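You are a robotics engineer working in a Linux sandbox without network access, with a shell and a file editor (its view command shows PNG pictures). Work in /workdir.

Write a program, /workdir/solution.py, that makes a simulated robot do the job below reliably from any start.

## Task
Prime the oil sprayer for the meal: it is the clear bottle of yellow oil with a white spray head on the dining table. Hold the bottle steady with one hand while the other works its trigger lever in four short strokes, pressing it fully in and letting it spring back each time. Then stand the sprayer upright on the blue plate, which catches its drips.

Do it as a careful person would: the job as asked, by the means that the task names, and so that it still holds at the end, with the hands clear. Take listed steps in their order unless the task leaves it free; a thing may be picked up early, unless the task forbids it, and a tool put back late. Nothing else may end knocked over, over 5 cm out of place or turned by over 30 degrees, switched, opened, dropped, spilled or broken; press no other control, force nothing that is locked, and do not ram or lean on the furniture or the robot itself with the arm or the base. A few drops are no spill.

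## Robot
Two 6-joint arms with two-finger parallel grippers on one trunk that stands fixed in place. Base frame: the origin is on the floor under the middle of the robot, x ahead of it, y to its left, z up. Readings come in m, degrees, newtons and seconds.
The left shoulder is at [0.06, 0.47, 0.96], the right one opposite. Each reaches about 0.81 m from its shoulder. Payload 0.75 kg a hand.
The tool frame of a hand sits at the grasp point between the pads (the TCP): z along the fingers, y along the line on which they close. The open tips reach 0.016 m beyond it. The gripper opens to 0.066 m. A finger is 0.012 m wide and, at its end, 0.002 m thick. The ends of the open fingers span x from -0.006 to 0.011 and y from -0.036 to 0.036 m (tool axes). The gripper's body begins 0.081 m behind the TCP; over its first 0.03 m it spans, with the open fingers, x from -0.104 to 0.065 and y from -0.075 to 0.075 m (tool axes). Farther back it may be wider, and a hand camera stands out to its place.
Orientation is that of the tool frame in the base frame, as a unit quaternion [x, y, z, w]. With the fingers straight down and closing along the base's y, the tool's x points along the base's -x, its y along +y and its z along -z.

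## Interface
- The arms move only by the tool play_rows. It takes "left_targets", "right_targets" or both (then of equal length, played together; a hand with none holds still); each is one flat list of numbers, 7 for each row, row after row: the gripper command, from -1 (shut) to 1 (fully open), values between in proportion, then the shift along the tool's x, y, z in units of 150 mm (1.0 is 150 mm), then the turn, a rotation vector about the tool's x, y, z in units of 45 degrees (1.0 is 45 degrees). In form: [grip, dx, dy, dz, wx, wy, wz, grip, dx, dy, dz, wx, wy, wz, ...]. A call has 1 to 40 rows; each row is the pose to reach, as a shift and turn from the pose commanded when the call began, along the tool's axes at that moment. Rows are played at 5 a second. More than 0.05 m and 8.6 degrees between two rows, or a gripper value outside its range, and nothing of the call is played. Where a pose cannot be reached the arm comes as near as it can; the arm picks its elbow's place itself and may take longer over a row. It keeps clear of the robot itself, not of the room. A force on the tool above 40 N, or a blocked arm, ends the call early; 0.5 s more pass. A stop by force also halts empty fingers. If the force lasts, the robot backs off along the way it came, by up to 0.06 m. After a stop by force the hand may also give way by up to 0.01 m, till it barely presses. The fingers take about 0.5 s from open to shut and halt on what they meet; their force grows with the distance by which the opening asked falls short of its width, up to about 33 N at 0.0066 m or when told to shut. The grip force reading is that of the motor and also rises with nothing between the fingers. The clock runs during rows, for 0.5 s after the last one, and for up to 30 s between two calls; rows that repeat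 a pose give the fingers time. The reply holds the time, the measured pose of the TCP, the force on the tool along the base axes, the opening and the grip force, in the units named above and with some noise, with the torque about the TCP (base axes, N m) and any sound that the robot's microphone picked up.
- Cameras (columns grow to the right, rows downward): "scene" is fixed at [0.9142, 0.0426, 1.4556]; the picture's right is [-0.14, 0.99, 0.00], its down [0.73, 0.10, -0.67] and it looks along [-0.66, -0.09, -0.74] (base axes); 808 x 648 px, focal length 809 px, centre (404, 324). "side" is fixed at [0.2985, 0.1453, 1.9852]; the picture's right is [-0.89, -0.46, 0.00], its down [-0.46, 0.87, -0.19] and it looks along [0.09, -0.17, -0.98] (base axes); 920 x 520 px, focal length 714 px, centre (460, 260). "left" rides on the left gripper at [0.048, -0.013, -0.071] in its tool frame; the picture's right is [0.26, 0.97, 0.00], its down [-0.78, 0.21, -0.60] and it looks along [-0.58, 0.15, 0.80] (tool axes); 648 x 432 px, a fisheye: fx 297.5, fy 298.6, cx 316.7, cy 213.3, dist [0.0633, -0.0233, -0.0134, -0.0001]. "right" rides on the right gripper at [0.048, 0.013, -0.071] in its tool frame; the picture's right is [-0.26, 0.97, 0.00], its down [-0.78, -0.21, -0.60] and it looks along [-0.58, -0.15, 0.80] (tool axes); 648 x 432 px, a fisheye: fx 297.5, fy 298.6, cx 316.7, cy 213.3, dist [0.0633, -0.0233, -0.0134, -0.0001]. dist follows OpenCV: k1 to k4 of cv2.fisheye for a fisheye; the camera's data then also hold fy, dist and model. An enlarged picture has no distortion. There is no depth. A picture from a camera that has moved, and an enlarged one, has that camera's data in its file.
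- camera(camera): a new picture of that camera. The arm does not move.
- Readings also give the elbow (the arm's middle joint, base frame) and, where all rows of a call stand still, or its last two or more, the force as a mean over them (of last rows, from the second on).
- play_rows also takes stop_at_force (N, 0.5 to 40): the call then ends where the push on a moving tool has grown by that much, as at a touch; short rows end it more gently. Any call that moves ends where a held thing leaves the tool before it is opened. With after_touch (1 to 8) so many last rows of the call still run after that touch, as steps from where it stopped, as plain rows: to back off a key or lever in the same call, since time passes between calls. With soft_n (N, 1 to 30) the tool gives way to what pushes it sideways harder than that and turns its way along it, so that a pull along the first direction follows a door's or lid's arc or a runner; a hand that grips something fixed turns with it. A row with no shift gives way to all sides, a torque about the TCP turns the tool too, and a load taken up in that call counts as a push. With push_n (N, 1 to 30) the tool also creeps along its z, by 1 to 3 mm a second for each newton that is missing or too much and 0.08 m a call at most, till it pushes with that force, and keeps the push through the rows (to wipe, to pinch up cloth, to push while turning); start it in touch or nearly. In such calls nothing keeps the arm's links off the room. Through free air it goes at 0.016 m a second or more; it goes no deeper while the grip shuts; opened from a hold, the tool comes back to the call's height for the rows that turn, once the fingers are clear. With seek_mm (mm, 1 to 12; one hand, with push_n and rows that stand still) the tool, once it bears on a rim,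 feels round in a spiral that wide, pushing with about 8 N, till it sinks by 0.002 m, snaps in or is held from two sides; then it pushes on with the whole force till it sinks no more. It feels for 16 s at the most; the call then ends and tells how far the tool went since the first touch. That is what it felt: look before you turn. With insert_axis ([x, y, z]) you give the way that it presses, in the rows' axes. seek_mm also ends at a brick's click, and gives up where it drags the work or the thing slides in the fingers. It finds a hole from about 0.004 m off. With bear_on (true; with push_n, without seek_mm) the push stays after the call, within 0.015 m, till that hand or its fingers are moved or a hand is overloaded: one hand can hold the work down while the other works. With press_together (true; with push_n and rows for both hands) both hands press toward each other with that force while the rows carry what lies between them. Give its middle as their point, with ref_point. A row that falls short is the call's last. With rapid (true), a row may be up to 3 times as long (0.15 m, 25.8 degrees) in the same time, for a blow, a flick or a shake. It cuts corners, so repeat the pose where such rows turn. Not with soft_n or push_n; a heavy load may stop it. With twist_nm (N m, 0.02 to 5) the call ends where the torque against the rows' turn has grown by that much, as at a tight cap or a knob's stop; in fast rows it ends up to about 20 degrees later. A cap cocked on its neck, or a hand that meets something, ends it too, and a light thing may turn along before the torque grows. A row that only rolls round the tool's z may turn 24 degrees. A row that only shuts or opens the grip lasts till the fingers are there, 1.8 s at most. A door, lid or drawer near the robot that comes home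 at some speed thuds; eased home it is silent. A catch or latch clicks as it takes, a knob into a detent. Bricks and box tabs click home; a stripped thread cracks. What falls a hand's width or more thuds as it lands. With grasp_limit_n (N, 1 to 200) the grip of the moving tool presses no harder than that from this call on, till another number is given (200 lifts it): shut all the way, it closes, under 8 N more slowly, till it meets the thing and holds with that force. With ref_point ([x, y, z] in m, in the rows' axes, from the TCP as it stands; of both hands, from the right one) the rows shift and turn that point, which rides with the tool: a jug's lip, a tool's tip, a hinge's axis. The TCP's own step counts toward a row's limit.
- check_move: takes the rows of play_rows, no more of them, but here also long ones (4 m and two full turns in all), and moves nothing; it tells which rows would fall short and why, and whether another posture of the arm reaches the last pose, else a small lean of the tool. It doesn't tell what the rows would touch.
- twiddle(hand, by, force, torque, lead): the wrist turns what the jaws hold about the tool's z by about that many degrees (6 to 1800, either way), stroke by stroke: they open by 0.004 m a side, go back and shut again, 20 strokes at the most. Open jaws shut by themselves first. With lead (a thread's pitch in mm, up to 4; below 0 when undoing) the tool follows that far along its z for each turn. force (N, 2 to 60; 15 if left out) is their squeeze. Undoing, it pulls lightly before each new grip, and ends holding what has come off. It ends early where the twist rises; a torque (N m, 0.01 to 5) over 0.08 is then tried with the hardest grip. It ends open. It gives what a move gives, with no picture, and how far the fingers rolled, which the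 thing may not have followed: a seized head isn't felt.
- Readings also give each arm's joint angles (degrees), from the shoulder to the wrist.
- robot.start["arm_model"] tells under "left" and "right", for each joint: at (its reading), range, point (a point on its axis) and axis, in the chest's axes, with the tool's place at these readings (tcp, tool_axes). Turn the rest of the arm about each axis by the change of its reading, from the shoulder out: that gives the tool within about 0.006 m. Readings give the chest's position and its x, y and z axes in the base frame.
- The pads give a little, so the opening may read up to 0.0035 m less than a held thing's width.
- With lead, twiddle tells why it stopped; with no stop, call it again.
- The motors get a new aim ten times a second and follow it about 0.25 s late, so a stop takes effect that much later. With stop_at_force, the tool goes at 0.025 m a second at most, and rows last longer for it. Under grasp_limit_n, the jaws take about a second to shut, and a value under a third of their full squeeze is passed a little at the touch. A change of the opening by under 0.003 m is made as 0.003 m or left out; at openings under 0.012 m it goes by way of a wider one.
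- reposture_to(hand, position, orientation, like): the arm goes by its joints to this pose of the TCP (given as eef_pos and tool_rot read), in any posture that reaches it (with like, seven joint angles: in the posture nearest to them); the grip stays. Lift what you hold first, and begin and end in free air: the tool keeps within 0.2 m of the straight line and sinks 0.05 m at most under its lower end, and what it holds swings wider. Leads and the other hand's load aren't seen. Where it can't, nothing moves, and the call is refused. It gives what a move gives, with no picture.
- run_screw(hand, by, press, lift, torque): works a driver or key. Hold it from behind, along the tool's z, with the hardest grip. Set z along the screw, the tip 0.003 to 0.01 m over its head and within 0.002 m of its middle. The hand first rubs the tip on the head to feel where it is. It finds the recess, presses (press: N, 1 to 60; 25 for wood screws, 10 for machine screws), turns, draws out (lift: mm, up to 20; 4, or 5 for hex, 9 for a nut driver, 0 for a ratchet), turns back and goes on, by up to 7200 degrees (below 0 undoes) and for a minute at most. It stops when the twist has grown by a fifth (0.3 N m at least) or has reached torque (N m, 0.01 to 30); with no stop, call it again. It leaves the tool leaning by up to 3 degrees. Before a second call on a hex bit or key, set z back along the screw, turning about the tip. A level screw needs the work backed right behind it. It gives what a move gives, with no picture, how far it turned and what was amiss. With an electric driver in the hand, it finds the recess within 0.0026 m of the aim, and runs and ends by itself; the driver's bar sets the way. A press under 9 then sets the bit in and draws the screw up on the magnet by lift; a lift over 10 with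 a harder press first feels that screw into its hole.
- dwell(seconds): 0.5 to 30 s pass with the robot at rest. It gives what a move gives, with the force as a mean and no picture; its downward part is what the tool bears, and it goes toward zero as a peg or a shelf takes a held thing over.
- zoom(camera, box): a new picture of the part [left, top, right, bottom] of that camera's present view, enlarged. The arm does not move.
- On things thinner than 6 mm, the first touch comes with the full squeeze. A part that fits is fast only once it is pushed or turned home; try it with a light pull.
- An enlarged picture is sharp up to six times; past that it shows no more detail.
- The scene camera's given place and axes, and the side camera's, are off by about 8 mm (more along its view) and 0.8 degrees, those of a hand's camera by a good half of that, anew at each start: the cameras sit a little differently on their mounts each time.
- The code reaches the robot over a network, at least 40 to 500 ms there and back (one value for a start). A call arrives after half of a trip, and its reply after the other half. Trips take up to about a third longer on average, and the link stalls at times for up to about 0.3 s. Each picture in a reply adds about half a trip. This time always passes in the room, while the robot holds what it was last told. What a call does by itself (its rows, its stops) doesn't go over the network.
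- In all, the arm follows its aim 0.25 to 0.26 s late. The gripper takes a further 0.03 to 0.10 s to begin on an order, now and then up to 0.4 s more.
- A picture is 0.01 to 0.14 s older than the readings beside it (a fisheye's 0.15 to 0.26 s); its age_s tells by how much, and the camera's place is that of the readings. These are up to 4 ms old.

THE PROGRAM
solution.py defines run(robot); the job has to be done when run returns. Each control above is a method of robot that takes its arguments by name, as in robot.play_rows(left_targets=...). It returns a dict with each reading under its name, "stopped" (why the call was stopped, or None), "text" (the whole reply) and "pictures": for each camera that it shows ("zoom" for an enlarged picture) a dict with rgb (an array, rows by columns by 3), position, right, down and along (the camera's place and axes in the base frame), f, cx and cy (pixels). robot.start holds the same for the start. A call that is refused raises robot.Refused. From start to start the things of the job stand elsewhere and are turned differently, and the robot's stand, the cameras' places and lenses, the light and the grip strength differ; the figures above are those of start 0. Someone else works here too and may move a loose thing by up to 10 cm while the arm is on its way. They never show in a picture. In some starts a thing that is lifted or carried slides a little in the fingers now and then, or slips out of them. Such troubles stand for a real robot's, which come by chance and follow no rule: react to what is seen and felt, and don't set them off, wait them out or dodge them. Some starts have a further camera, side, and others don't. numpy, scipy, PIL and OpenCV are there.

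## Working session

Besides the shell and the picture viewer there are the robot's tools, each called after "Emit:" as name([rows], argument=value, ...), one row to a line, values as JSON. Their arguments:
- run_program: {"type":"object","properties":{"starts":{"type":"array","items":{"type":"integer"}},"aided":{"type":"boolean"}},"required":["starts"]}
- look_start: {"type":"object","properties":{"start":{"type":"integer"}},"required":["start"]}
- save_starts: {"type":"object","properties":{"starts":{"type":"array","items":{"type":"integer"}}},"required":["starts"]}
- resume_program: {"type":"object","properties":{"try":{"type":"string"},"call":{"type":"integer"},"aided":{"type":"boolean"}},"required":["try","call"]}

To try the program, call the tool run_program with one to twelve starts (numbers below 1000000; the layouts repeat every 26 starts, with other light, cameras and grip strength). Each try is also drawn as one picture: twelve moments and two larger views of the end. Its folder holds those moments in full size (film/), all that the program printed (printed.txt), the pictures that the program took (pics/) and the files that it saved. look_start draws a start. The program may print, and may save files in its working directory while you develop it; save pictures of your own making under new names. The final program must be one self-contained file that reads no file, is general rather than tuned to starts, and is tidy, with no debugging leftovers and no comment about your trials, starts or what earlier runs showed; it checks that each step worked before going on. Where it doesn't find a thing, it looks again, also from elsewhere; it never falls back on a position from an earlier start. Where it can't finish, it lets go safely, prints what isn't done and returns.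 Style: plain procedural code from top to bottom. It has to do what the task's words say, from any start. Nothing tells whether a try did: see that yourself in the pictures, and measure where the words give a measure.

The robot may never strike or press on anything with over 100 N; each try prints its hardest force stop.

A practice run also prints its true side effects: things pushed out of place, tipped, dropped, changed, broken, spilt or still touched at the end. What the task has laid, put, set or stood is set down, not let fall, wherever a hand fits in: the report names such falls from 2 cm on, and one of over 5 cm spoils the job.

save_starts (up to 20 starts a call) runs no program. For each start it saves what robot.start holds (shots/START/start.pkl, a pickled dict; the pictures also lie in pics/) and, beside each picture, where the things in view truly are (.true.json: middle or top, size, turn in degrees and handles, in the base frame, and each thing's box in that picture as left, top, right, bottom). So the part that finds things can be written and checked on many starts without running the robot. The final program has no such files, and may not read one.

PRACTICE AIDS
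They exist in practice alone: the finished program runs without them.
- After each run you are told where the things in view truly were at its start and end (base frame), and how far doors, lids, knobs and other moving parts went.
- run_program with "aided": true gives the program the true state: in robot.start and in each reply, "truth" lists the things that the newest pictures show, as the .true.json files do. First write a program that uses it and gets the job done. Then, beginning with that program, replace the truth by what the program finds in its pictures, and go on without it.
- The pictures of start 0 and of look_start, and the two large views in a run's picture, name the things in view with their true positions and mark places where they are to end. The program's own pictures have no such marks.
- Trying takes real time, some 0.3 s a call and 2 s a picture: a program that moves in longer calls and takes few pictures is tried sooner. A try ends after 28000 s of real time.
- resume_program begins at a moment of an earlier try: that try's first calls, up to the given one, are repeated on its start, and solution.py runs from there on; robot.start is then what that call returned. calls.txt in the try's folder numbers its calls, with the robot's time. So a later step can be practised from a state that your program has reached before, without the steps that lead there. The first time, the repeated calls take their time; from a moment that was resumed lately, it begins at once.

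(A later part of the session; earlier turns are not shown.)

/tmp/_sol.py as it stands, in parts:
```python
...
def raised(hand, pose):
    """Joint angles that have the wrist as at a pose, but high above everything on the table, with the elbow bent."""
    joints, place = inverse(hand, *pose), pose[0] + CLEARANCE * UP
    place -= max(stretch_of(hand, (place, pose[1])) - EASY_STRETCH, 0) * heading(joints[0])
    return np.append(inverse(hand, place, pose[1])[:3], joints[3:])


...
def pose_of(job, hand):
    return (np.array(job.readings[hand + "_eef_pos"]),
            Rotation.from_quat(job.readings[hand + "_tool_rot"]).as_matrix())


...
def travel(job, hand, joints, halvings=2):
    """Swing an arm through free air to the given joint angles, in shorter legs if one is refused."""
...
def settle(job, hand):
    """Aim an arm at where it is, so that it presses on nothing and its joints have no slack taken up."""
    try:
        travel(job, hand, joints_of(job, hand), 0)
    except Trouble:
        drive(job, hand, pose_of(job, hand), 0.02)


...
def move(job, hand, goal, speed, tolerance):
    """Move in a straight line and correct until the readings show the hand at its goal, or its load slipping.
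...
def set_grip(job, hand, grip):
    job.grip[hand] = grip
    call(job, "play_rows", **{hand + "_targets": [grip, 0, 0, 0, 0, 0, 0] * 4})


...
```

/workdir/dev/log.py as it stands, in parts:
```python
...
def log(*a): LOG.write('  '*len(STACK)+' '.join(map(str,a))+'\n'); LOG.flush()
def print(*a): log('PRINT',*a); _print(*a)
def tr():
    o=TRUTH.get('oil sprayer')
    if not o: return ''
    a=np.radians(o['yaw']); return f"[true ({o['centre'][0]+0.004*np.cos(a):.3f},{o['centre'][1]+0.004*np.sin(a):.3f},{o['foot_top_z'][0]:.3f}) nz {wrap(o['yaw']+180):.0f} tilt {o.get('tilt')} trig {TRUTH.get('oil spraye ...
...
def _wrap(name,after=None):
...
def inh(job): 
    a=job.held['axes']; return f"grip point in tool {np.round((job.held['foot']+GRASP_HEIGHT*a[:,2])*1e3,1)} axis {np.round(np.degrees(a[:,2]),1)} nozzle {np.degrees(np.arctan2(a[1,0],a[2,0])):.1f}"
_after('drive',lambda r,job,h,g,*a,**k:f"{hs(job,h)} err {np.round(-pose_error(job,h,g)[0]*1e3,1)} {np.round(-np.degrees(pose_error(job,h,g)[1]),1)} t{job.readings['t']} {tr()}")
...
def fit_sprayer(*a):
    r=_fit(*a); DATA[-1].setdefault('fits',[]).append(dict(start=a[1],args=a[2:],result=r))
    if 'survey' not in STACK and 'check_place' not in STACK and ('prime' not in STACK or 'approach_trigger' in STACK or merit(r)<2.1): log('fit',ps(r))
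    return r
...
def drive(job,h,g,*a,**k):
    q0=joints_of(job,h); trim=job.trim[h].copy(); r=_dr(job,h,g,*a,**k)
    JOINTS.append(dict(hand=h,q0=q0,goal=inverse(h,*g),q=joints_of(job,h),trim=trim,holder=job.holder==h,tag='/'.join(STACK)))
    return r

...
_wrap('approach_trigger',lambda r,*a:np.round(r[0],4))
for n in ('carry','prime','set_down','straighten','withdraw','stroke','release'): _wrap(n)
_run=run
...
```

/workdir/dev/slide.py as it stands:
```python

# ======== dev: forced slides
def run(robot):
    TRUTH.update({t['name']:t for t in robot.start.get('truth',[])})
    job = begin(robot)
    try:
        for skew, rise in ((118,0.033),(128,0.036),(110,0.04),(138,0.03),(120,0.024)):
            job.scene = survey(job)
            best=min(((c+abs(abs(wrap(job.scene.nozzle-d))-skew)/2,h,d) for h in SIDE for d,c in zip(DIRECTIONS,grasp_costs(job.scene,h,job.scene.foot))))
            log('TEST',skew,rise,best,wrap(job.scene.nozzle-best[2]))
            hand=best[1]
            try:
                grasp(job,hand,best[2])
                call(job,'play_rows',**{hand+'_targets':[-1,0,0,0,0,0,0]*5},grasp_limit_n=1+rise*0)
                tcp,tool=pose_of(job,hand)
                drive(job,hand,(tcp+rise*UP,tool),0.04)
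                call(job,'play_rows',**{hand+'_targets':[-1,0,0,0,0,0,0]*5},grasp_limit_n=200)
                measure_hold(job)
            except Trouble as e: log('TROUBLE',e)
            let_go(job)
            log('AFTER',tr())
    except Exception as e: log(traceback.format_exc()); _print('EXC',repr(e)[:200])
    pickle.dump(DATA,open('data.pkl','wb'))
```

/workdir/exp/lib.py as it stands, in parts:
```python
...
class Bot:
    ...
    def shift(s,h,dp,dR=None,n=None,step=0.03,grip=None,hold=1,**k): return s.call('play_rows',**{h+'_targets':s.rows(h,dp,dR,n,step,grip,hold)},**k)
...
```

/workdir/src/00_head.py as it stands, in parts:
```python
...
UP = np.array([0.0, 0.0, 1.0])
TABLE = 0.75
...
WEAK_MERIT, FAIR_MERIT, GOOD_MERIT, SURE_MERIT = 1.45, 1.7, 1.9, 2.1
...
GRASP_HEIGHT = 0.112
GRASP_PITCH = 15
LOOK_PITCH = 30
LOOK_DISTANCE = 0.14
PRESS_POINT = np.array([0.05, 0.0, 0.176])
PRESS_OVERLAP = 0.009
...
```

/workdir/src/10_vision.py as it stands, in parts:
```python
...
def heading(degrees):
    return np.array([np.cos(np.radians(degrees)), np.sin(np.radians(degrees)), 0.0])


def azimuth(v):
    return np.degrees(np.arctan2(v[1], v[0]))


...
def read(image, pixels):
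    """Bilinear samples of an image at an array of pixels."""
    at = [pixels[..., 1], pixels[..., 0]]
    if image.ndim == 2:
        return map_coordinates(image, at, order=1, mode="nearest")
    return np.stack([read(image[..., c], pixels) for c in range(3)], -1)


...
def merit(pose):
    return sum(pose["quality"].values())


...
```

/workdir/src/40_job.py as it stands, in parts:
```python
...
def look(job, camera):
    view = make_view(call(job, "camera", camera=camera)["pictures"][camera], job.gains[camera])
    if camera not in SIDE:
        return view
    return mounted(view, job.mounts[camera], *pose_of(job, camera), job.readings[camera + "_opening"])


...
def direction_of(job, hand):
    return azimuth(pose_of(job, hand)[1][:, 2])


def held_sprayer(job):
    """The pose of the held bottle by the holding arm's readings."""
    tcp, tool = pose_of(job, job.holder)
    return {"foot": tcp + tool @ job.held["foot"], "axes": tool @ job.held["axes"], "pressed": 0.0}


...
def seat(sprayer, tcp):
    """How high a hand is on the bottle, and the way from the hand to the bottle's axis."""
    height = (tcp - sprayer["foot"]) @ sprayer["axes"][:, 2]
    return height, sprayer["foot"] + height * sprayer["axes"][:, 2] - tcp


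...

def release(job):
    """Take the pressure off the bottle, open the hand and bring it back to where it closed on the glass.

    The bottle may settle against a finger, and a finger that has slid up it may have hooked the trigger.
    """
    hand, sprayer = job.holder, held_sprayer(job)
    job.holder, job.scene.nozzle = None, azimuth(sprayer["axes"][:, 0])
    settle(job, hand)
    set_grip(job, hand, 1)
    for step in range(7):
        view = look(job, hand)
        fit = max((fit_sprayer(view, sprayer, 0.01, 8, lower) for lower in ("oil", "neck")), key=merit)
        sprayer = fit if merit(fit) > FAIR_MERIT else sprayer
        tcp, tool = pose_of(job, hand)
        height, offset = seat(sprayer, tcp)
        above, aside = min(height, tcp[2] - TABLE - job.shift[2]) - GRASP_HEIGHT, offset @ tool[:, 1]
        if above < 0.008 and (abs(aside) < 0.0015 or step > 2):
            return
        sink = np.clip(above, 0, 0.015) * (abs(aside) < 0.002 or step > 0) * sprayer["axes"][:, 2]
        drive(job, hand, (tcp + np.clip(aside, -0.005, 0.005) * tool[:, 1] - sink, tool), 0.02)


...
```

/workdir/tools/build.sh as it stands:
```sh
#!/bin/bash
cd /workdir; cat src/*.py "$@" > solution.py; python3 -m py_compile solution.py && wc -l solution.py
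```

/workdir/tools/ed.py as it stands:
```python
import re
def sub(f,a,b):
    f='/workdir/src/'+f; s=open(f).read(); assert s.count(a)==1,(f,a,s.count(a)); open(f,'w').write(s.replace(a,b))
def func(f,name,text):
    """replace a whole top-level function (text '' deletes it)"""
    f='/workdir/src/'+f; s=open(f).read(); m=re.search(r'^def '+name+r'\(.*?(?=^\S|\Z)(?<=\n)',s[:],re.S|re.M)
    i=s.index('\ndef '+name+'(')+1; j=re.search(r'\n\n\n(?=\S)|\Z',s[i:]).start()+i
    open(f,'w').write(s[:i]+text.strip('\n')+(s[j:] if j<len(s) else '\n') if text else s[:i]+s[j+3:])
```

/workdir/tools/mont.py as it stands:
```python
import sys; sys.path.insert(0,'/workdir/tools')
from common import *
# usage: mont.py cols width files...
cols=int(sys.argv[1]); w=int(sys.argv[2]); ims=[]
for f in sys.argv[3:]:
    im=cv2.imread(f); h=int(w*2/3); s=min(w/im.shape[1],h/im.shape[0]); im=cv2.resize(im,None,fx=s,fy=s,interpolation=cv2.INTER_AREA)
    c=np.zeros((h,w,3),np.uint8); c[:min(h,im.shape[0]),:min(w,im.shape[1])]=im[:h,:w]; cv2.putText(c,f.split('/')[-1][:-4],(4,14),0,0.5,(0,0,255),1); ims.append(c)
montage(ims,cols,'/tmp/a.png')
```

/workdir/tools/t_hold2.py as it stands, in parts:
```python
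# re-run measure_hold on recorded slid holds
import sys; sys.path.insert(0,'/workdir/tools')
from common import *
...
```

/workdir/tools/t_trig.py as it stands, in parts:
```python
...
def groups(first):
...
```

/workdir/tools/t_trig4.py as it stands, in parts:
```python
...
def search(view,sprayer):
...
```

```bash
cd /workdir && grep -v "^left_\|^right_" runs/045_start13/log.txt | awk '/^TEST 138/{p=1} /^TEST 120/{p=0} p' | awk '/set_grip r.*o0.05/{p=1} p' | sed 's/grip point in tool//' | cut -c1-200 | head -60
```

```text
  set_grip r [ 0.514 -0.038  0.875] F[4 3 0] o0.057 [true (0.525,-0.044,0.750) nz -107 tilt 0 trig -0.0]
  fit [56] foot [ 0.5177 -0.0335  0.7607] lean [-2.4 -2.5] nz -108.0 q [0.61, 0.69, 1.33]
  hold  [ 2.7 -0.  -0.5] axis [-55.5  -0.3 -14.3] nozzle -132.2 z0.750 [true (0.525,-0.044,0.750) nz -107 tilt 0 trig -0.0]
<grasp  [ 2.7 -0.  -0.5] axis [-55.5  -0.3 -14.3] nozzle -132.2 shift [-0.033  0.008  0.011] [true (0.525,-0.044,0.750) nz -107 tilt 0 trig -0.0]
STOPPED play_rows stopped in row 6 (right hand): the held thing left the tool; the commanded pose is now the measured one | t: 267.9
ri
drive r [ 0.515 -0.039  0.913] F[0 1 0] o0.0512 err [ 1.1 -0.7  7.6] [ 0.5 -0.8 -0.4] t267.9 [true (0.515,-0.050,0.749) nz -112 tilt 10 trig -0.0]
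fit [57] foot [ 0.542  -0.0411  0.766 ] lean [-15.5  -0.5] nz -108.0 q [0.72, 0.67, 1.31]
fit [57] foot [ 0.5401 -0.041   0.766 ] lean [-14.7  -0.5] nz -108.1 q [0.69, 0.61, 1.31]
fit [57] foot [ 0.5279 -0.0445  0.7651] lean [-11.6   0.5] nz -108.2 q [0.81, 0.5, 0.95]
hold  [39.1 -2.2  2.6] axis [-51.6   7.2 -23.8] nozzle -131.6 z0.755 [true (0.515,-0.050,0.749) nz -112 tilt 10 trig 0.0]
>straighten #135
  fit [58] foot [ 0.542 -0.041  0.766] lean [-15.5  -0.5] nz -108.0 q [0.72, 0.65, 1.31]
  fit [58] foot [ 0.54  -0.041  0.766] lean [-14.7  -0.5] nz -108.1 q [0.69, 0.62, 1.31]
  fit [58] foot [ 0.5364 -0.0422  0.7695] lean [-14.2  -0.2] nz -108.2 q [0.67, 0.42, 0.89]
  hold  [39.1 -2.2  2.7] axis [-51.6   7.1 -23.8] nozzle -131.6 z0.755 [true (0.516,-0.050,0.749) nz -113 tilt 10 trig 0.1]
  drive r [ 0.548 -0.045  0.913] F[ 7  7 -8] o0.0498 err [ -1.5  -1.2 -16.7] [-1.1  1.   0.2] t277.9 [true (0.537,-0.051,0.758) nz -111 tilt 4 trig 0.2]
  drive r [ 0.548 -0.044  0.928] F[ 9  8 -6] o0.0498 err [-0.9 -0.1 -1.6] [-0.2  0.2  0.1] t280.3 [true (0.538,-0.050,0.773) nz -112 tilt 4 trig 0.3]
  fit [59] foot [ 0.5352 -0.0398  0.7808] lean [-0.7 -3.2] nz -107.6 q [0.76, 0.41, 1.15]
  fit [59] foot [ 0.5444 -0.0356  0.7781] lean [-2.6 -4.3] nz -107.6 q [0.66, 0.28, 1.23]
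  fit [59] foot [ 0.5309 -0.0402  0.7824] lean [ 0.4 -3.2] nz -107.7 q [0.79, 0.38, 0.89]
  hold  [38.5 -1.2  0.4] axis [-52.2   5.6 -22.8] nozzle -131.4 z0.770 [true (0.538,-0.050,0.774) nz -112 tilt 4 trig 0.3]
>set_down #139
  drive r [ 0.548 -0.045  0.922] F[ 0  0 -4] o0.0496 err [ 0.3 -1.4  3.3] [ 0.2 -0.2 -0.2] t284.3 [true (0.538,-0.051,0.766) nz -112 tilt 4 trig 0.3]
  drive r [ 0.548 -0.043  0.913] F[ 1  1 -3] o0.0496 err [-0.5  0.8  5. ] [-0.  -0.2  0.1] t286.9 [true (0.538,-0.050,0.758) nz -112 tilt 4 trig 0.3]
  drive r [ 0.548 -0.044  0.906] F[-4 -5 -2] o0.0496 err [-0.  -0.2  7.7] [ 0.6 -0.4 -0.2] t289.5 [true (0.538,-0.051,0.750) nz -112 tilt 4 trig 0.4]
  drive r [ 0.55  -0.041  0.907] F[-4 -2  2] o0.0488 err [ 2.2  2.5 18.8] [ 0.8 -1.8  0.3] t292.4 [true (0.540,-0.049,0.750) nz -112 tilt 4 trig 1.1]
>release #143
  travel r [ 0.55  -0.042  0.907] F[-4 -4 -1] o0.0488 err [-0.  -0.1  0.1] q[46.2, 38.3, 0.0, 89.6, 44.5, -24.0, -27.2] t293.5
  set_grip r [ 0.55  -0.041  0.907] F[-5 -4 -1] o0.066 [true (0.535,-0.045,0.750) nz -114 tilt 1 trig -0.0]
  fit [60] foot [ 0.543  -0.0314  0.7552] lean [-4.5 -2.9] nz -107.2 q [0.78, 0.22, 1.21]
  fit [60] foot [ 0.5329 -0.0359  0.7587] lean [-2.5 -2.2] nz -107.2 q [0.72, 0.33, 0.88]
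  drive r [ 0.549 -0.036  0.909] F[-3 -1  0] o0.0658 err [0.6 0.8 0.7] [ 0.2 -0.   0.1] t298.7 [true (0.535,-0.043,0.750) nz -114 tilt 1 trig -0.0]
  fit [61] foot [ 0.5428 -0.0316  0.7549] lean [-4.4 -2.2] nz -107.3 q [0.72, 0.3, 1.13]
  fit [61] foot [ 0.5246 -0.0381  0.756 ] lean [-0.5 -0.3] nz -107.3 q [0.74, 0.53, 0.9]
  drive r [ 0.547 -0.031  0.893] F[ 0  2 -3] o0.0658 err [ 0.3  0.1 -1. ] [-0.2  0.1  0. ] t302.5 [true (0.537,-0.043,0.750) nz -111 tilt 2 trig -0.0]
  fit [62] foot [ 0.5318 -0.0388  0.7595] lean [-0.1  0.4] nz -107.3 q [0.55, 0.48, 1.08]
  fit [62] foot [ 0.5239 -0.0383  0.7572] lean [ 1.1 -0.2] nz -107.3 q [0.64, 0.55, 0.8]
  drive r [ 0.549 -0.031  0.884] F[ 5  3 -1] o0.0658 err [2.1 0.2 5.3] [ 0.5 -0.5 -0.2] t306.5 [true (0.535,-0.046,0.750) nz -108 tilt 0 trig -0.0]
  fit [63] foot [ 0.5355 -0.0405  0.7582] lean [-2.8 -0.7] nz -107.3 q [0.53, 0.59, 1.03]
  fit [63] foot [ 0.5205 -0.0398  0.7584] lean [ 1.5 -0.8] nz -107.2 q [0.62, 0.59, 0.65]
  drive r [ 0.553 -0.031  0.884] F[-4 -5  5] o0.0658 err [ 2.5  0.9 11.9] [ 0.3 -1.1  0.1] t310.2 [true (0.536,-0.047,0.750) nz -107 tilt 1 trig -0.0]
  fit [64] foot [ 0.5351 -0.039   0.7586] lean [-2.5 -1.2] nz -107.3 q [0.55, 0.59, 1.14]
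  fit [64] foot [ 0.5262 -0.04    0.7589] lean [ 0.2 -0.8] nz -107.3 q [0.54, 0.54, 0.62]
  drive r [ 0.555 -0.029  0.886] F[4 3 2] o0.0658 err [ 2.3  1.4 13.1] [ 1.3 -0.8 -0.2] t313.9 [true (0.537,-0.047,0.750) nz -107 tilt 1 trig -0.0]
  fit [65] foot [ 0.5347 -0.0399  0.7587] lean [-2.1 -0.8] nz -107.3 q [0.52, 0.65, 1.07]
  fit [65] foot [ 0.5253 -0.0414  0.7591] lean [ 0.8 -0.3] nz -107.3 q [0.58, 0.61, 0.61]
  drive r [ 0.557 -0.029  0.875] F[ 1  0 -1] o0.0658 err [1.6 0.7 2.2] [ 0.5 -0.  -0.2] t317.7 [true (0.543,-0.044,0.749) nz -107 tilt 4 trig -0.0]
  fit [66] foot [ 0.53   -0.0372  0.7596] lean [ 1.4 -0.7] nz -107.3 q [0.56, 0.62, 0.92]
  fit [66] foot [ 0.5206 -0.04    0.7613] lean [4.4 0.4] nz -107.2 q [0.62, 0.72, 0.68]
>withdraw #158 right
  drive r [ 0.477 -0.069  0.874] F[-1  1 -1] o0.066 err [-1.5  2.7 -1.3] [-0.1  0.1  0.4] t322.5 [true (0.517,-0.051,0.750) nz -66 tilt 0 trig -0.0]
  travel r [ 0.484 -0.066  1.123] F[ -1  -1 -14] o0.066 err [ 1.8  0.8 -8.1] q[50.8, 14.2, 0.0, 103.5, 34.0, -41.1, -9.6] t324.0
AFTER [true (0.539,-0.102,0.873) nz -54 tilt 27 trig -0.0]
>survey #160
  travel r [ 0.299 -0.283  1.189] F[  0   1 -10] o0.0658 err [-2.3 -1.8  7.2] q[40.0, -19.0, 0.0, 86.8, -2.8, 92.6, 9.8] t327.7
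  search_sprayer [67] foot [ 0.4737 -0.0565  0.7752] lean [-1.2  0.3] nz -0.1 q [0.91, 0.78, 1.78]
  search_sprayer [68] foot [ 0.4985 -0.0802  0.766 ] lean [-3.5 -1.7] nz -0.1 q [0.78, 0.7, 1.62]
  search_sprayer [69] None
  search_plate [0.509 0.247 0.75 ] 0.99 true [0.49, 0.236, 0.761]
```

```bash
cd /workdir && R=runs/045_start13; python tools/mont.py 3 480 $R/d056.png $R/d057.png $R/d060.png $R/d062.png $R/d064.png $R/d066.png; ls $R/film | tr '\n' ' '; sed -n '158,163p' $R/calls.txt | cut -c1-200
```

```text
00_0s.png 01_21s.png 02_47s.png 03_74s.png 04_91s.png 05_116s.png 06_153s.png 07_181s.png 08_230s.png 09_278s.png 10_328s.png 11_391s.png 158 318.1 s camera
159 322.5 s play_rows
160 324.0 s reposture_to
161 327.7 s reposture_to
162 328.0 s camera
163 330.2 s camera
```

View /tmp/a.png

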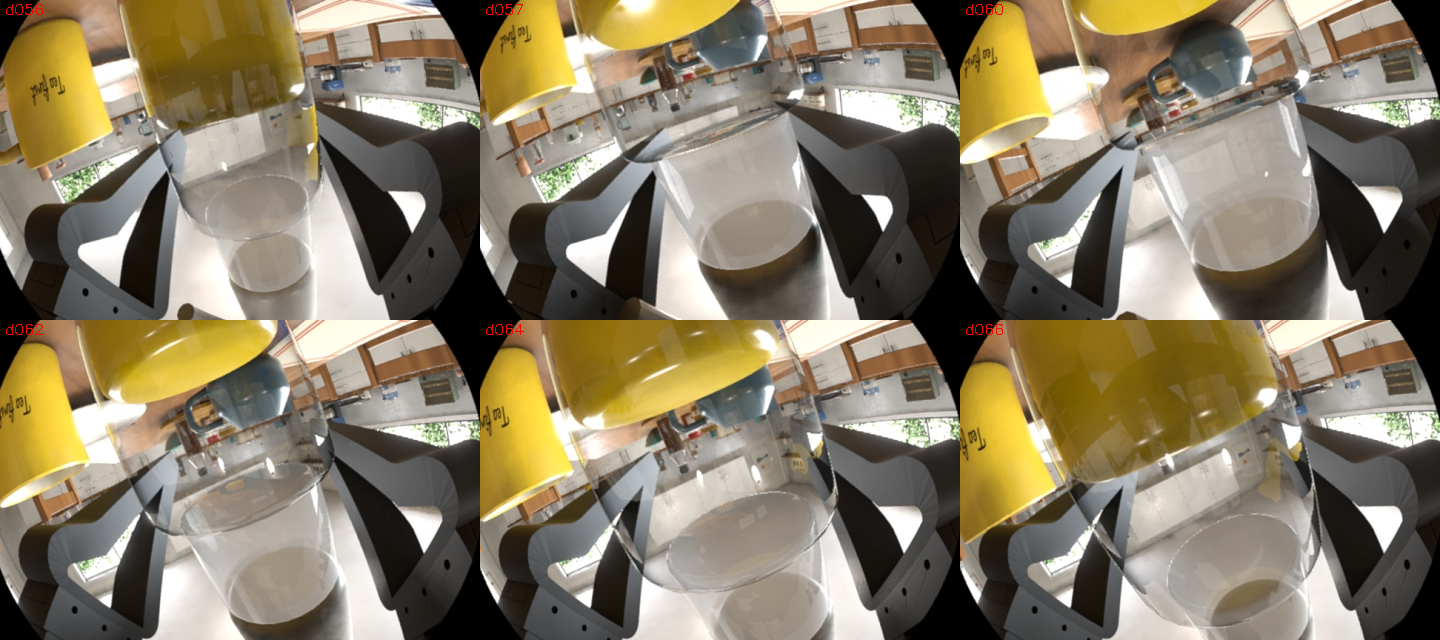

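```bash
cd /workdir && cat > /tmp/e.py <<'EOF'
import sys; sys.path.insert(0,'/workdir/tools')
from ed import *
func('40_job.py','release','''def watch(job, hand, sprayer, pulled=np.zeros(3)):
    """The standing bottle as an open hand sees it now. It may have followed the hand's last pull."""
    view, guess = look(job, hand), dict(sprayer, foot=sprayer["foot"] + 0.4 * pulled)
    reach = 0.01 + 0.4 * np.linalg.norm(pulled)
    fit = max((fit_sprayer(view, guess, reach, 8, lower) for lower in ("oil", "neck")), key=merit)
    return fit if merit(fit) > FAIR_MERIT else sprayer


def unhook(job, hand, sprayer, level):
    """Centre an open hand on the bottle and lower it to a level, as a finger that has slid up may hook the trigger.

    The fingers are thicker farther back, so the hand goes lower the deeper the bottle sits in it.
    """
    for step in range(6):
        tcp, tool = pose_of(job, hand)
        height, offset = seat(sprayer, tcp)
        depth, aside = np.clip(-offset @ tool[:, 2], 0, 0.03), offset @ tool[:, 1]
        above = min(height, tcp[2] - TABLE - job.shift[2]) - max(level - 0.7 * depth, LOWEST_LEVEL)
        if above < 0.008 and (abs(aside) < 0.0015 or step > 2):
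            break
        sink = np.clip(above, 0, 0.015) * (abs(aside) < 0.002 or step > 0) * UP
        drive(job, hand, (tcp + np.clip(aside, -0.005, 0.005) * tool[:, 1] - sink, tool), 0.02)
        sprayer = watch(job, hand, sprayer)
    return sprayer


def release(job):
    """Take the pressure off the bottle, open the hand and draw it back until the bottle is seen to stand clear."""
    hand, sprayer = job.holder, held_sprayer(job)
    job.holder, job.scene.nozzle = None, azimuth(sprayer["axes"][:, 0])
    settle(job, hand)
    set_grip(job, hand, 1)
    along, pull = heading(direction_of(job, hand)), 0.0
    for pulls in range(6):
        sprayer = watch(job, hand, sprayer, -pull * along)
        ahead = seat(sprayer, pose_of(job, hand)[0])[1] @ along
        if ahead > WAY_BACK - 0.02:
            return
        if ahead < 0.015:
            sprayer = unhook(job, hand, sprayer, GRASP_HEIGHT - 0.01 * pulls)
        tcp, tool = pose_of(job, hand)
        pull = 0.035 if ahead < 0.015 else WAY_BACK - ahead
        move(job, hand, (tcp - pull * along, tool), 0.05, 0.012)
''')
func('40_job.py','withdraw','''def rise(job, hand):
    """Raise an empty hand clear of the table and open it."""
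    travel(job, hand, raised(hand, pose_of(job, hand)))
    job.low[hand] = False
    if job.grip[hand] < 1:
        set_grip(job, hand, 1)


def withdraw(job, hand):
    """Draw an empty hand back along its fingers and raise it. One that has worked the trigger first steps aside."""
    tcp, tool = pose_of(job, hand)
    if job.holder:
        tcp = tcp + 0.015 * held_sprayer(job)["axes"][:, 0]
        drive(job, hand, (tcp, tool), 0.05)
    move(job, hand, (tcp - WAY_BACK * heading(direction_of(job, hand)), tool), 0.05, 0.015)
    rise(job, hand)
''')
sub('40_job.py','''    release(job)
    withdraw(job, holder)
''','''    release(job)
    rise(job, holder)
''')
sub('00_head.py','GRASP_PITCH = 15\n','GRASP_PITCH = 15\nLOWEST_LEVEL = 0.085\nWAY_BACK = 0.09\n')
EOF
python /tmp/e.py && sed -i "s/'withdraw','stroke','release')/'withdraw','stroke','release','unhook')/" dev/log.py && cat >> dev/log.py <<'EOF'
_wrap('rise',lambda r,*a:tr())
EOF
cat tools/t_wd.py; sed -i 's/((118,0.033),(128,0.036),(110,0.04),(138,0.03),(120,0.024))/((135,0.032),(122,0.036),(142,0.04),(128,0.03),(115,0.033))/' dev/slide.py; tools/build.sh dev/log.py dev/slide.py
```

```text
# how far the bottle moves when the hand opens and withdraws
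import sys,re,numpy as np
A=[]
for r in sys.argv[1:]:
    L=open(r+'/log.txt').read().split('\n')
    def T(l): m=re.search(r'true \((\S+),(\S+),(\S+)\) nz (\S+) tilt (\S+)',l); return np.array([float(x) for x in m.groups()]) if m else None
    for i,l in enumerate(L):
        if l.startswith('>release'):
            j=next(k for k in range(i,len(L)) if L[k].startswith('>withdraw')); P=[T(x) for x in L[i:j] if T(x) is not None]
            j+=L[j+1].strip().startswith("REACH"); a,b=P[-1],T(L[j+1]); c=next(T(x) for x in L[i::-1] if T(x) is not None); d=np.linalg.norm((a-b)[:2])*1e3; A.append((d,np.linalg.norm((a-c)[:2])*1e3,c[4],len(P)-1))
            if d>4 or c[4]>6 or len(P)>3: print(r[5:],i,f'open {A[-1][1]:.0f} centrings {len(P)-1} withdraw {d:.0f} mm turn {(b[3]-a[3]+180)%360-180:.0f} tilt {c[4]:.0f}>{a[4]:.0f}>{b[4]:.0f}',re.search(r'err.*?\]',L[j+1])[0])
A=np.array(A); print(len(A),np.percentile(A,[50,75,90,95,100],axis=0).round(0).T.tolist())
1610 solution.py
```

Emit:
run_program(starts=[13,0,17,25,6], aided=true)

```text
start 13: the program ran to its end; ended at 456 s after 222 calls; force stops 0; side effects: none; picture: runs/046_start13/film.png
truly, at the start (base frame, m): oil sprayer middle [0.514, -0.031, 0.87], turned 62.0 degrees; oil sprayer trigger middle [0.497, -0.064, 0.943], turned to -0.0 degrees (shut 0.0, open 20.0); side plate middle [0.49, 0.236, 0.761], turned -7.0 degrees; mug middle [0.624, -0.167, 0.798], turned -110.0 degrees
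truly, at the end (base frame, m): oil sprayer middle [0.561, -0.015, 0.87], turned 149.0 degrees; oil sprayer trigger middle [0.593, -0.035, 0.943], turned to -0.0 degrees (shut 0.0, open 20.0); side plate middle [0.49, 0.236, 0.761], turned -7.0 degrees; mug middle [0.624, -0.167, 0.798], turned -110.0 degrees
truly, parts that move: oil sprayer trigger turns from 0 (shut) to 20 (open) degrees: -0 at the start, -0 to 0.1 on the way, -0 at the end

start 0: the program ran to its end; ended at 319 s after 202 calls; force stops 0; side effects: none; picture: runs/046_start0/film.png
truly, at the start (base frame, m): oil sprayer middle [0.487, -0.123, 0.87], turned -35.0 degrees; oil sprayer trigger middle [0.456, -0.101, 0.943], turned to -0.0 degrees (shut 0.0, open 20.0); side plate middle [0.51, 0.07, 0.761], turned 90.0 degrees
truly, at the end (base frame, m): oil sprayer middle [0.437, -0.113, 0.87], turned -9.0 degrees; oil sprayer trigger middle [0.4, -0.108, 0.943], turned to -0.0 degrees (shut 0.0, open 20.0); side plate middle [0.51, 0.07, 0.761], turned 90.0 degrees
truly, parts that move: oil sprayer trigger turns from 0 (shut) to 20 (open) degrees: -0 at the start, -0 to 0.1 on the way, -0 at the end

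start 17: the program ran to its end; ended at 385 s after 227 calls; force stops 0; side effects: none; picture: runs/046_start17/film.png
truly, at the start (base frame, m): oil sprayer middle [0.526, -0.168, 0.87], turned 101.0 degrees; oil sprayer trigger middle [0.533, -0.205, 0.943], turned to -0.0 degrees (shut 0.0, open 20.0); side plate middle [0.525, 0.064, 0.761], turned 0.0 degrees
truly, at the end (base frame, m): oil sprayer middle [0.647, -0.177, 0.87], turned 78.0 degrees; oil sprayer trigger middle [0.639, -0.213, 0.943], turned to -0.0 degrees (shut 0.0, open 20.0); side plate middle [0.525, 0.064, 0.761], turned 0.0 degrees; mug middle [0.674, -0.367, 0.798], turned -110.0 degrees; tea jug middle [0.879, -0.105, 0.807], turned -70.0 degrees
truly, parts that move: oil sprayer trigger turns from 0 (shut) to 20 (open) degrees: -0 at the start, -0 to 0.1 on the way, -0 at the end

start 25: the program ran to its end; ended at 421 s after 204 calls; force stops 0; side effects: none; picture: runs/046_start25/film.png
truly, at the start (base frame, m): oil sprayer middle [0.515, -0.05, 0.87], turned -32.0 degrees; oil sprayer trigger middle [0.483, -0.03, 0.943], turned to -0.0 degrees (shut 0.0, open 20.0); side plate middle [0.51, 0.12, 0.761], turned 90.0 degrees
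truly, at the end (base frame, m): oil sprayer middle [0.492, -0.044, 0.87], turned -2.0 degrees; oil sprayer trigger middle [0.455, -0.043, 0.943], turned to -0.0 degrees (shut 0.0, open 20.0); side plate middle [0.51, 0.12, 0.761], turned 90.0 degrees; mug middle [0.624, -0.317, 0.798], turned -110.0 degrees
truly, parts that move: oil sprayer trigger turns from 0 (shut) to 20 (open) degrees: -0 at the start, -0 to 0.4 on the way, -0 at the end

start 6: the program ran to its end; ended at 270 s after 180 calls; force stops 0; side effects: oil sprayer tipped; oil sprayer was dropped, not set down; oil sprayer was not pressed home; picture: runs/046_start6/film.png
truly, at the start (base frame, m): oil sprayer middle [0.559, -0.042, 0.87], turned -9.0 degrees; oil sprayer trigger middle [0.522, -0.037, 0.943], turned to -0.0 degrees (shut 0.0, open 20.0); side plate middle [0.51, 0.12, 0.761], turned 90.0 degrees; mug middle [0.624, -0.317, 0.798], turned -110.0 degrees
truly, at the end (base frame, m): oil sprayer middle [0.674, -0.09, 0.778], turned 149.0 degrees; oil sprayer trigger middle [0.74, -0.045, 0.759], turned to -0.0 degrees (shut 0.0, open 20.0); side plate middle [0.509, 0.119, 0.761], turned 91.0 degrees; mug middle [0.624, -0.317, 0.798], turned -110.0 degrees; dinner plate middle [0.85, -0.32, 0.761], turned 90.0 degrees
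truly, parts that move: oil sprayer trigger turns from 0 (shut) to 20 (open) degrees: -0 at the start, -0 to 5.3 on the way, -0 at the end
```

```bash
cd /workdir && cat > tools/t_wd.py <<'EOF'
# how far the bottle moves when the hand opens and withdraws (closed-loop release)
import sys,re,numpy as np
A=[]
def T(l): m=re.search(r'true \((\S+),(\S+),(\S+)\) nz (\S+) tilt (\S+)',l); return np.array([float(x) for x in m.groups()]) if m else None
for r in sys.argv[1:]:
    L=open(r+'/log.txt').read().split('\n')
    for i,l in enumerate(L):
        if l.startswith('>release'):
            j=next((k for k in range(i,len(L)) if L[k].startswith('<rise')),None)
            if not j: continue
            c=next(T(x) for x in L[i::-1] if T(x) is not None); P=[T(x) for x in L[i:j+1] if T(x) is not None]
            un=sum(x.startswith('    drive') for x in L[i:j]); pulls=sum(x.startswith('  drive') for x in L[i:j]); k=next(k for k in range(i,j) if L[k].startswith('  drive')); a=next(T(x) for x in L[k-1::-1] if T(x) is not None)
            d=lambda a,b:np.linalg.norm((a-b)[:2])*1e3
            A.append((d(c,P[0]),d(P[0],a),d(a,P[-1]),c[4],max(p[4] for p in P),un,pulls))
            if A[-1][2]>4 or A[-1][4]>5 or c[4]>6 or pulls>2 or un>3: print(r[5:],i,'open %.0f unhook %.0f pull %.0f mm; tilt before %.0f max %.0f; steps %d pulls %d'%A[-1])
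A=np.array(A); print(len(A),np.percentile(A,[50,90,100],axis=0).round(0).T.tolist())
EOF
python tools/t_wd.py runs/046_*; grep -v "^left_\|^right_" runs/046_start6/log.txt | awk '/^TEST/{n++} {a[n]=a[n]"\n"$0} END{for(i=1;i<=n;i++) if (a[i] ~ /tilt (9|8)[0-9]/) {print a[i]; exit}}' | awk '/^<grasp/{p=1} /^>survey/{p=0} p' | sed 's/grip point in tool//; s/ err \[[^]]*\] \[[^]]*\]//' | cut -c1-160 | head -70
```

```text
046_start0 50 open 7 unhook 1 pull 0 mm; tilt before 3 max 0; steps 5 pulls 3
046_start0 148 open 4 unhook 0 pull 0 mm; tilt before 2 max 0; steps 6 pulls 3
046_start0 235 open 2 unhook 0 pull 5 mm; tilt before 1 max 0; steps 3 pulls 2
046_start0 314 open 0 unhook 0 pull 1 mm; tilt before 0 max 0; steps 5 pulls 3
046_start13 43 open 2 unhook 1 pull 7 mm; tilt before 1 max 1; steps 3 pulls 2
046_start13 113 open 4 unhook 1 pull 11 mm; tilt before 1 max 1; steps 4 pulls 3
046_start17 281 open 1 unhook 1 pull 7 mm; tilt before 4 max 4; steps 5 pulls 4
046_start25 128 open 3 unhook 1 pull 0 mm; tilt before 1 max 0; steps 4 pulls 3
046_start25 274 open 4 unhook 0 pull 0 mm; tilt before 2 max 0; steps 5 pulls 3
046_start6 66 open 1 unhook 0 pull 0 mm; tilt before 1 max 0; steps 6 pulls 3
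046_start6 153 open 6 unhook 25 pull 99 mm; tilt before 3 max 90; steps 12 pulls 3
21 [[2.0, 5.0, 7.0], [0.0, 2.0, 25.0], [0.0, 7.0, 99.0], [1.0, 3.0, 4.0], [0.0, 1.0, 90.0], [3.0, 6.0, 12.0], [2.0, 3.0, 4.0]]
<grasp  [ 0.7 -0.  -0.6] axis [-55.4  -0.1 -14.5] nozzle 123.2 shift [0.02  0.004 0.005] [true (0.551,-0.052,0.750) nz -173 tilt 0 trig -0.0]
drive r [ 0.551 -0.053  0.899] F[ 2  2 -1] o0.0581 t124.3 [true (0.550,-0.053,0.749) nz -178 tilt 8 trig -0.0]
fit [33] foot [ 0.5281 -0.0486  0.7591] lean [ 9.9 -1.2] nz -175.7 q [0.73, 0.49, 1.09]
hold  [29.5  2.3  7.1] axis [-56.2  -5.7  -9.7] nozzle 124.7 z0.754 [true (0.550,-0.053,0.750) nz -178 tilt 8 trig -0.0]
>straighten #77
  fit [34] foot [ 0.5283 -0.0483  0.759 ] lean [ 9.8 -1.3] nz -175.7 q [0.7, 0.5, 1.1]
  hold  [29.5  2.2  7.3] axis [-56.2  -5.7  -9.8] nozzle 124.8 z0.754 [true (0.550,-0.053,0.750) nz -178 tilt 8 trig -0.0]
  STOPPED play_rows stopped in row 10 (right hand): the held thing left the tool; the commanded pose is now the measured one | t: 130.4

  drive r [ 0.531 -0.054  0.916] F[-1  1 -1] o0.0462 t130.4 [true (0.528,-0.053,0.750) nz 165 tilt 4 trig -0.0]
>set_down #79
  drive r [ 0.531 -0.051  0.916] F[4 4 3] o0.0456 t132.6 [true (0.528,-0.050,0.749) nz 164 tilt 4 trig -0.0]
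  drive r [ 0.529 -0.05   0.915] F[-4 -3  8] o0.0452 t135.4 [true (0.526,-0.049,0.749) nz 163 tilt 3 trig -0.0]
>release #81
  travel r [ 0.529 -0.049  0.915] F[-5 -2  0] o0.0452 err [-0.3  0.4  0.3] q[33.8, 39.6, 0.0, 96.2, -38.6, -45.6, 23.4] t136.3
  set_grip r [ 0.529 -0.049  0.916] F[-3 -2  0] o0.066 [true (0.520,-0.050,0.750) nz 157 tilt 0 trig -0.0]
  fit [35] foot [ 0.5413 -0.0314  0.7861] lean [-2.6 -4.2] nz -175.0 q [0.1, 0.19, 0.49]
  fit [35] foot [ 0.5173 -0.0355  0.7608] lean [ 1.3 -4.6] nz -174.7 q [0.51, 0.36, 0.77]
  >unhook #84 right 0.112
    drive r [ 0.532 -0.049  0.908] F[3 2 3] o0.066 t141.0 [true (0.521,-0.049,0.750) nz 157 tilt 0 trig -0.0]
    fit [36] foot [ 0.5214 -0.0403  0.7791] lean [ 2.1 -2.7] nz -174.6 q [0.22, 0.18, 0.58]
    fit [36] foot [ 0.5155 -0.0389  0.7595] lean [ 2.  -3.8] nz -174.6 q [0.48, 0.39, 0.76]
    drive r [ 0.533 -0.046  0.909] F[1 1 6] o0.066 t144.2 [true (0.521,-0.046,0.750) nz 156 tilt 2 trig -0.0]
    fit [37] foot [ 0.5236 -0.0329  0.7785] lean [ 1.6 -2.9] nz -174.7 q [0.18, 0.25, 0.57]
    fit [37] foot [ 0.5141 -0.0405  0.7598] lean [ 2.5 -1.8] nz -174.6 q [0.42, 0.48, 0.81]
    drive r [ 0.53  -0.042  0.909] F[-1 -1  7] o0.066 t147.3 [true (0.519,-0.043,0.749) nz 155 tilt 3 trig -0.0]
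    fit [38] foot [ 0.5148 -0.0428  0.7548] lean [ 1.3 -0.3] nz -174.6 q [0.65, 0.51]
    fit [38] foot [ 0.5133 -0.0468  0.7568] lean [1.7 0.9] nz -174.7 q [0.72, 0.55, 0.94]
    drive r [ 0.529 -0.039  0.91 ] F[-9 -6  9] o0.066 t150.6 [true (0.518,-0.040,0.749) nz 155 tilt 4 trig -0.0]
    fit [39] foot [ 0.5178 -0.05    0.7552] lean [0.1 2.9] nz -174.6 q [0.73, 0.5]
    fit [39] foot [ 0.5137 -0.0469  0.7572] lean [1.2 2.3] nz -174.6 q [0.72, 0.57, 0.98]
    drive r [ 0.525 -0.034  0.911] F[-12  -7  13] o0.066 t154.0 [true (0.515,-0.035,0.748) nz 154 tilt 7 trig -0.0]
    fit [40] foot [ 0.5138 -0.0455  0.7573] lean [-0.   3.9] nz -174.6 q [0.62, 0.57]
    fit [40] foot [ 0.5132 -0.0467  0.7579] lean [0.1 4.2] nz -174.6 q [0.6, 0.61, 0.94]
    drive r [ 0.519 -0.027  0.911] F[-8 -5 13] o0.066 t157.4 [true (0.509,-0.028,0.747) nz 154 tilt 11 trig -0.0]
    fit [41] foot [ 0.5198 -0.0401  0.7585] lean [-4.1  5.5] nz -174.2 q [0.85, 0.61, 0.97]
    fit [41] foot [ 0.5128 -0.0479  0.7595] lean [-2.3  7.6] nz -174.3 q [0.62, 0.55, 0.91]
  drive r [ 0.501 -0.056  0.909] F[-8 -3  6] o0.066 t160.7 [true (0.494,-0.056,0.746) nz 152 tilt 12 trig -0.0]
  fit [42] foot [ 0.5182 -0.0427  0.7612] lean [-11.1  -6.8] nz -174.4 q [0.55, 0.62, 0.97]
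  fit [42] foot [ 0.5124 -0.0557  0.763 ] lean [-9.5 -2.1] nz -174.0 q [0.54, 0.42, 0.9]
  >unhook #98 right 0.102
    drive r [ 0.498 -0.055  0.908] F[-3 -2  5] o0.066 t163.6 [true (0.491,-0.055,0.746) nz 152 tilt 14 trig -0.0]
    fit [43] foot [ 0.5183 -0.0426  0.7617] lean [-12.4  -6.3] nz -174.5 q [0.54, 0.64, 1.01]
    fit [43] foot [ 0.5129 -0.0495  0.7609] lean [-11.   -4.5] nz -174.4 q [0.51, 0.58, 0.91]
    drive r [ 0.497 -0.05   0.907] F[0 2 9] o0.066 t167.0 [true (0.490,-0.050,0.746) nz 152 tilt 14 trig -0.0]
    fit [44] foot [ 0.5184 -0.0429  0.7617] lean [-13.   -3.8] nz -174.6 q [0.53, 0.51, 1.02]
    fit [44] foot [ 0.5134 -0.0498  0.761 ] lean [-11.7  -1.9] nz -174.4 q [0.64, 0.55, 0.95]
    drive r [ 0.493 -0.043  0.906] F[-1  1 12] o0.066 t170.4 [true (0.484,-0.043,0.746) nz 151 tilt 16 trig -0.0]
    fit [45] foot [ 0.5186 -0.0436  0.7627] lean [-15.   -0.5] nz -174.4 q [0.57, 0.54, 0.96]
    fit [45] foot [ 0.5141 -0.0494  0.762 ] lean [-13.9   1. ] nz -174.4 q [0.66, 0.58, 0.92]
    drive r [ 0.487 -0.036  0.904] F[-2  3 11] o0.066 t173.8 [true (0.481,-0.037,0.745) nz 151 tilt 19 trig -0.0]
    fit [46] foot [ 0.5182 -0.0439  0.7635] lean [-16.8   2.5] nz -174.2 q [0.58, 0.6, 0.9]
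    fit [46] foot [ 0.5137 -0.0506  0.7626] lean [-15.7   4.2] nz -174.2 q [0.65, 0.53, 0.93]
    drive r [ 0.488 -0.04   0.874] F[ 5  5 -2] o0.066 t177.3 [true (0.480,-0.037,0.745) nz 151 tilt 19 trig -0.0]
    fit [47] foot [ 0.5164 -0.0485  0.763 ] lean [-16.4   3.3] nz -174.2 q [0.51, 0.65, 0.99]
    fit [47] foot [ 0.5147 -0.0517  0.7632] lean [-15.9   4.2] nz -174.2 q [0.74, 0.67, 0.92]
    drive r [ 0.483 -0.039  0.848] F[ 3  4 -4] o0.066 t180.4 [true (0.465,-0.032,0.744) nz 150 tilt 27 trig -0.0]
    fit [48] foot [ 0.5187 -0.0484  0.7691] lean [-23.9   5.8] nz -173.0 q [0.33, 0.56, 1.02]
    fit [48] foot [ 0.5146 -0.0533  0.7666] lean [-22.7   6.9] nz -173.2 q [0.68, 0.6, 0.89]
  drive r [ 0.47  -0.076  0.84 ] F[ 0 -3  0] o0.066 t183.7 [true (0.445,-0.081,0.740) nz 135 tilt 38 trig -0.0]
  fit [49] foot [ 0.5132 -0.0626  0.7723] lean [-27.6  -2. ] nz -172.6 q [0.33, 0.2, 0.85]
  fit [49] foot [ 0.5037 -0.0554  0.7828] lean [-22.1  12.1] nz -173.4 q [0.26, 0.19, 0.37]
  drive r [ 0.441 -0.123  0.837] F[ 4  2 -4] o0.066 t187.4 [true (0.416,-0.131,0.743) nz 132 tilt 43 trig -0.0]
  fit [50] foot [ 0.4916 -0.0799  0.803 ] lean [-23.4  15. ] nz -173.1 q [0.14, 0.17, 0.68]
  fit [50] foot [ 0.4489 -0.0441  0.7825] lean [-21.4  12.8] nz -173.7 q [0.89, 0.79, 0.94]
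>rise #114 right
  travel r [ 0.424 -0.133  1.082] F[12  8 -8] o0.066 err [0.2 0.9 0.7] q[31.5, 16.4, 0.0, 124.1, -29.8, -80.2, -0.3] t189.8
<rise [true (0.605,-0.054,0.740) nz -30 tilt 90 trig -0.0]
AFTER [true (0.605,-0.054,0.740) nz -30 tilt 90 trig -0.0]
```

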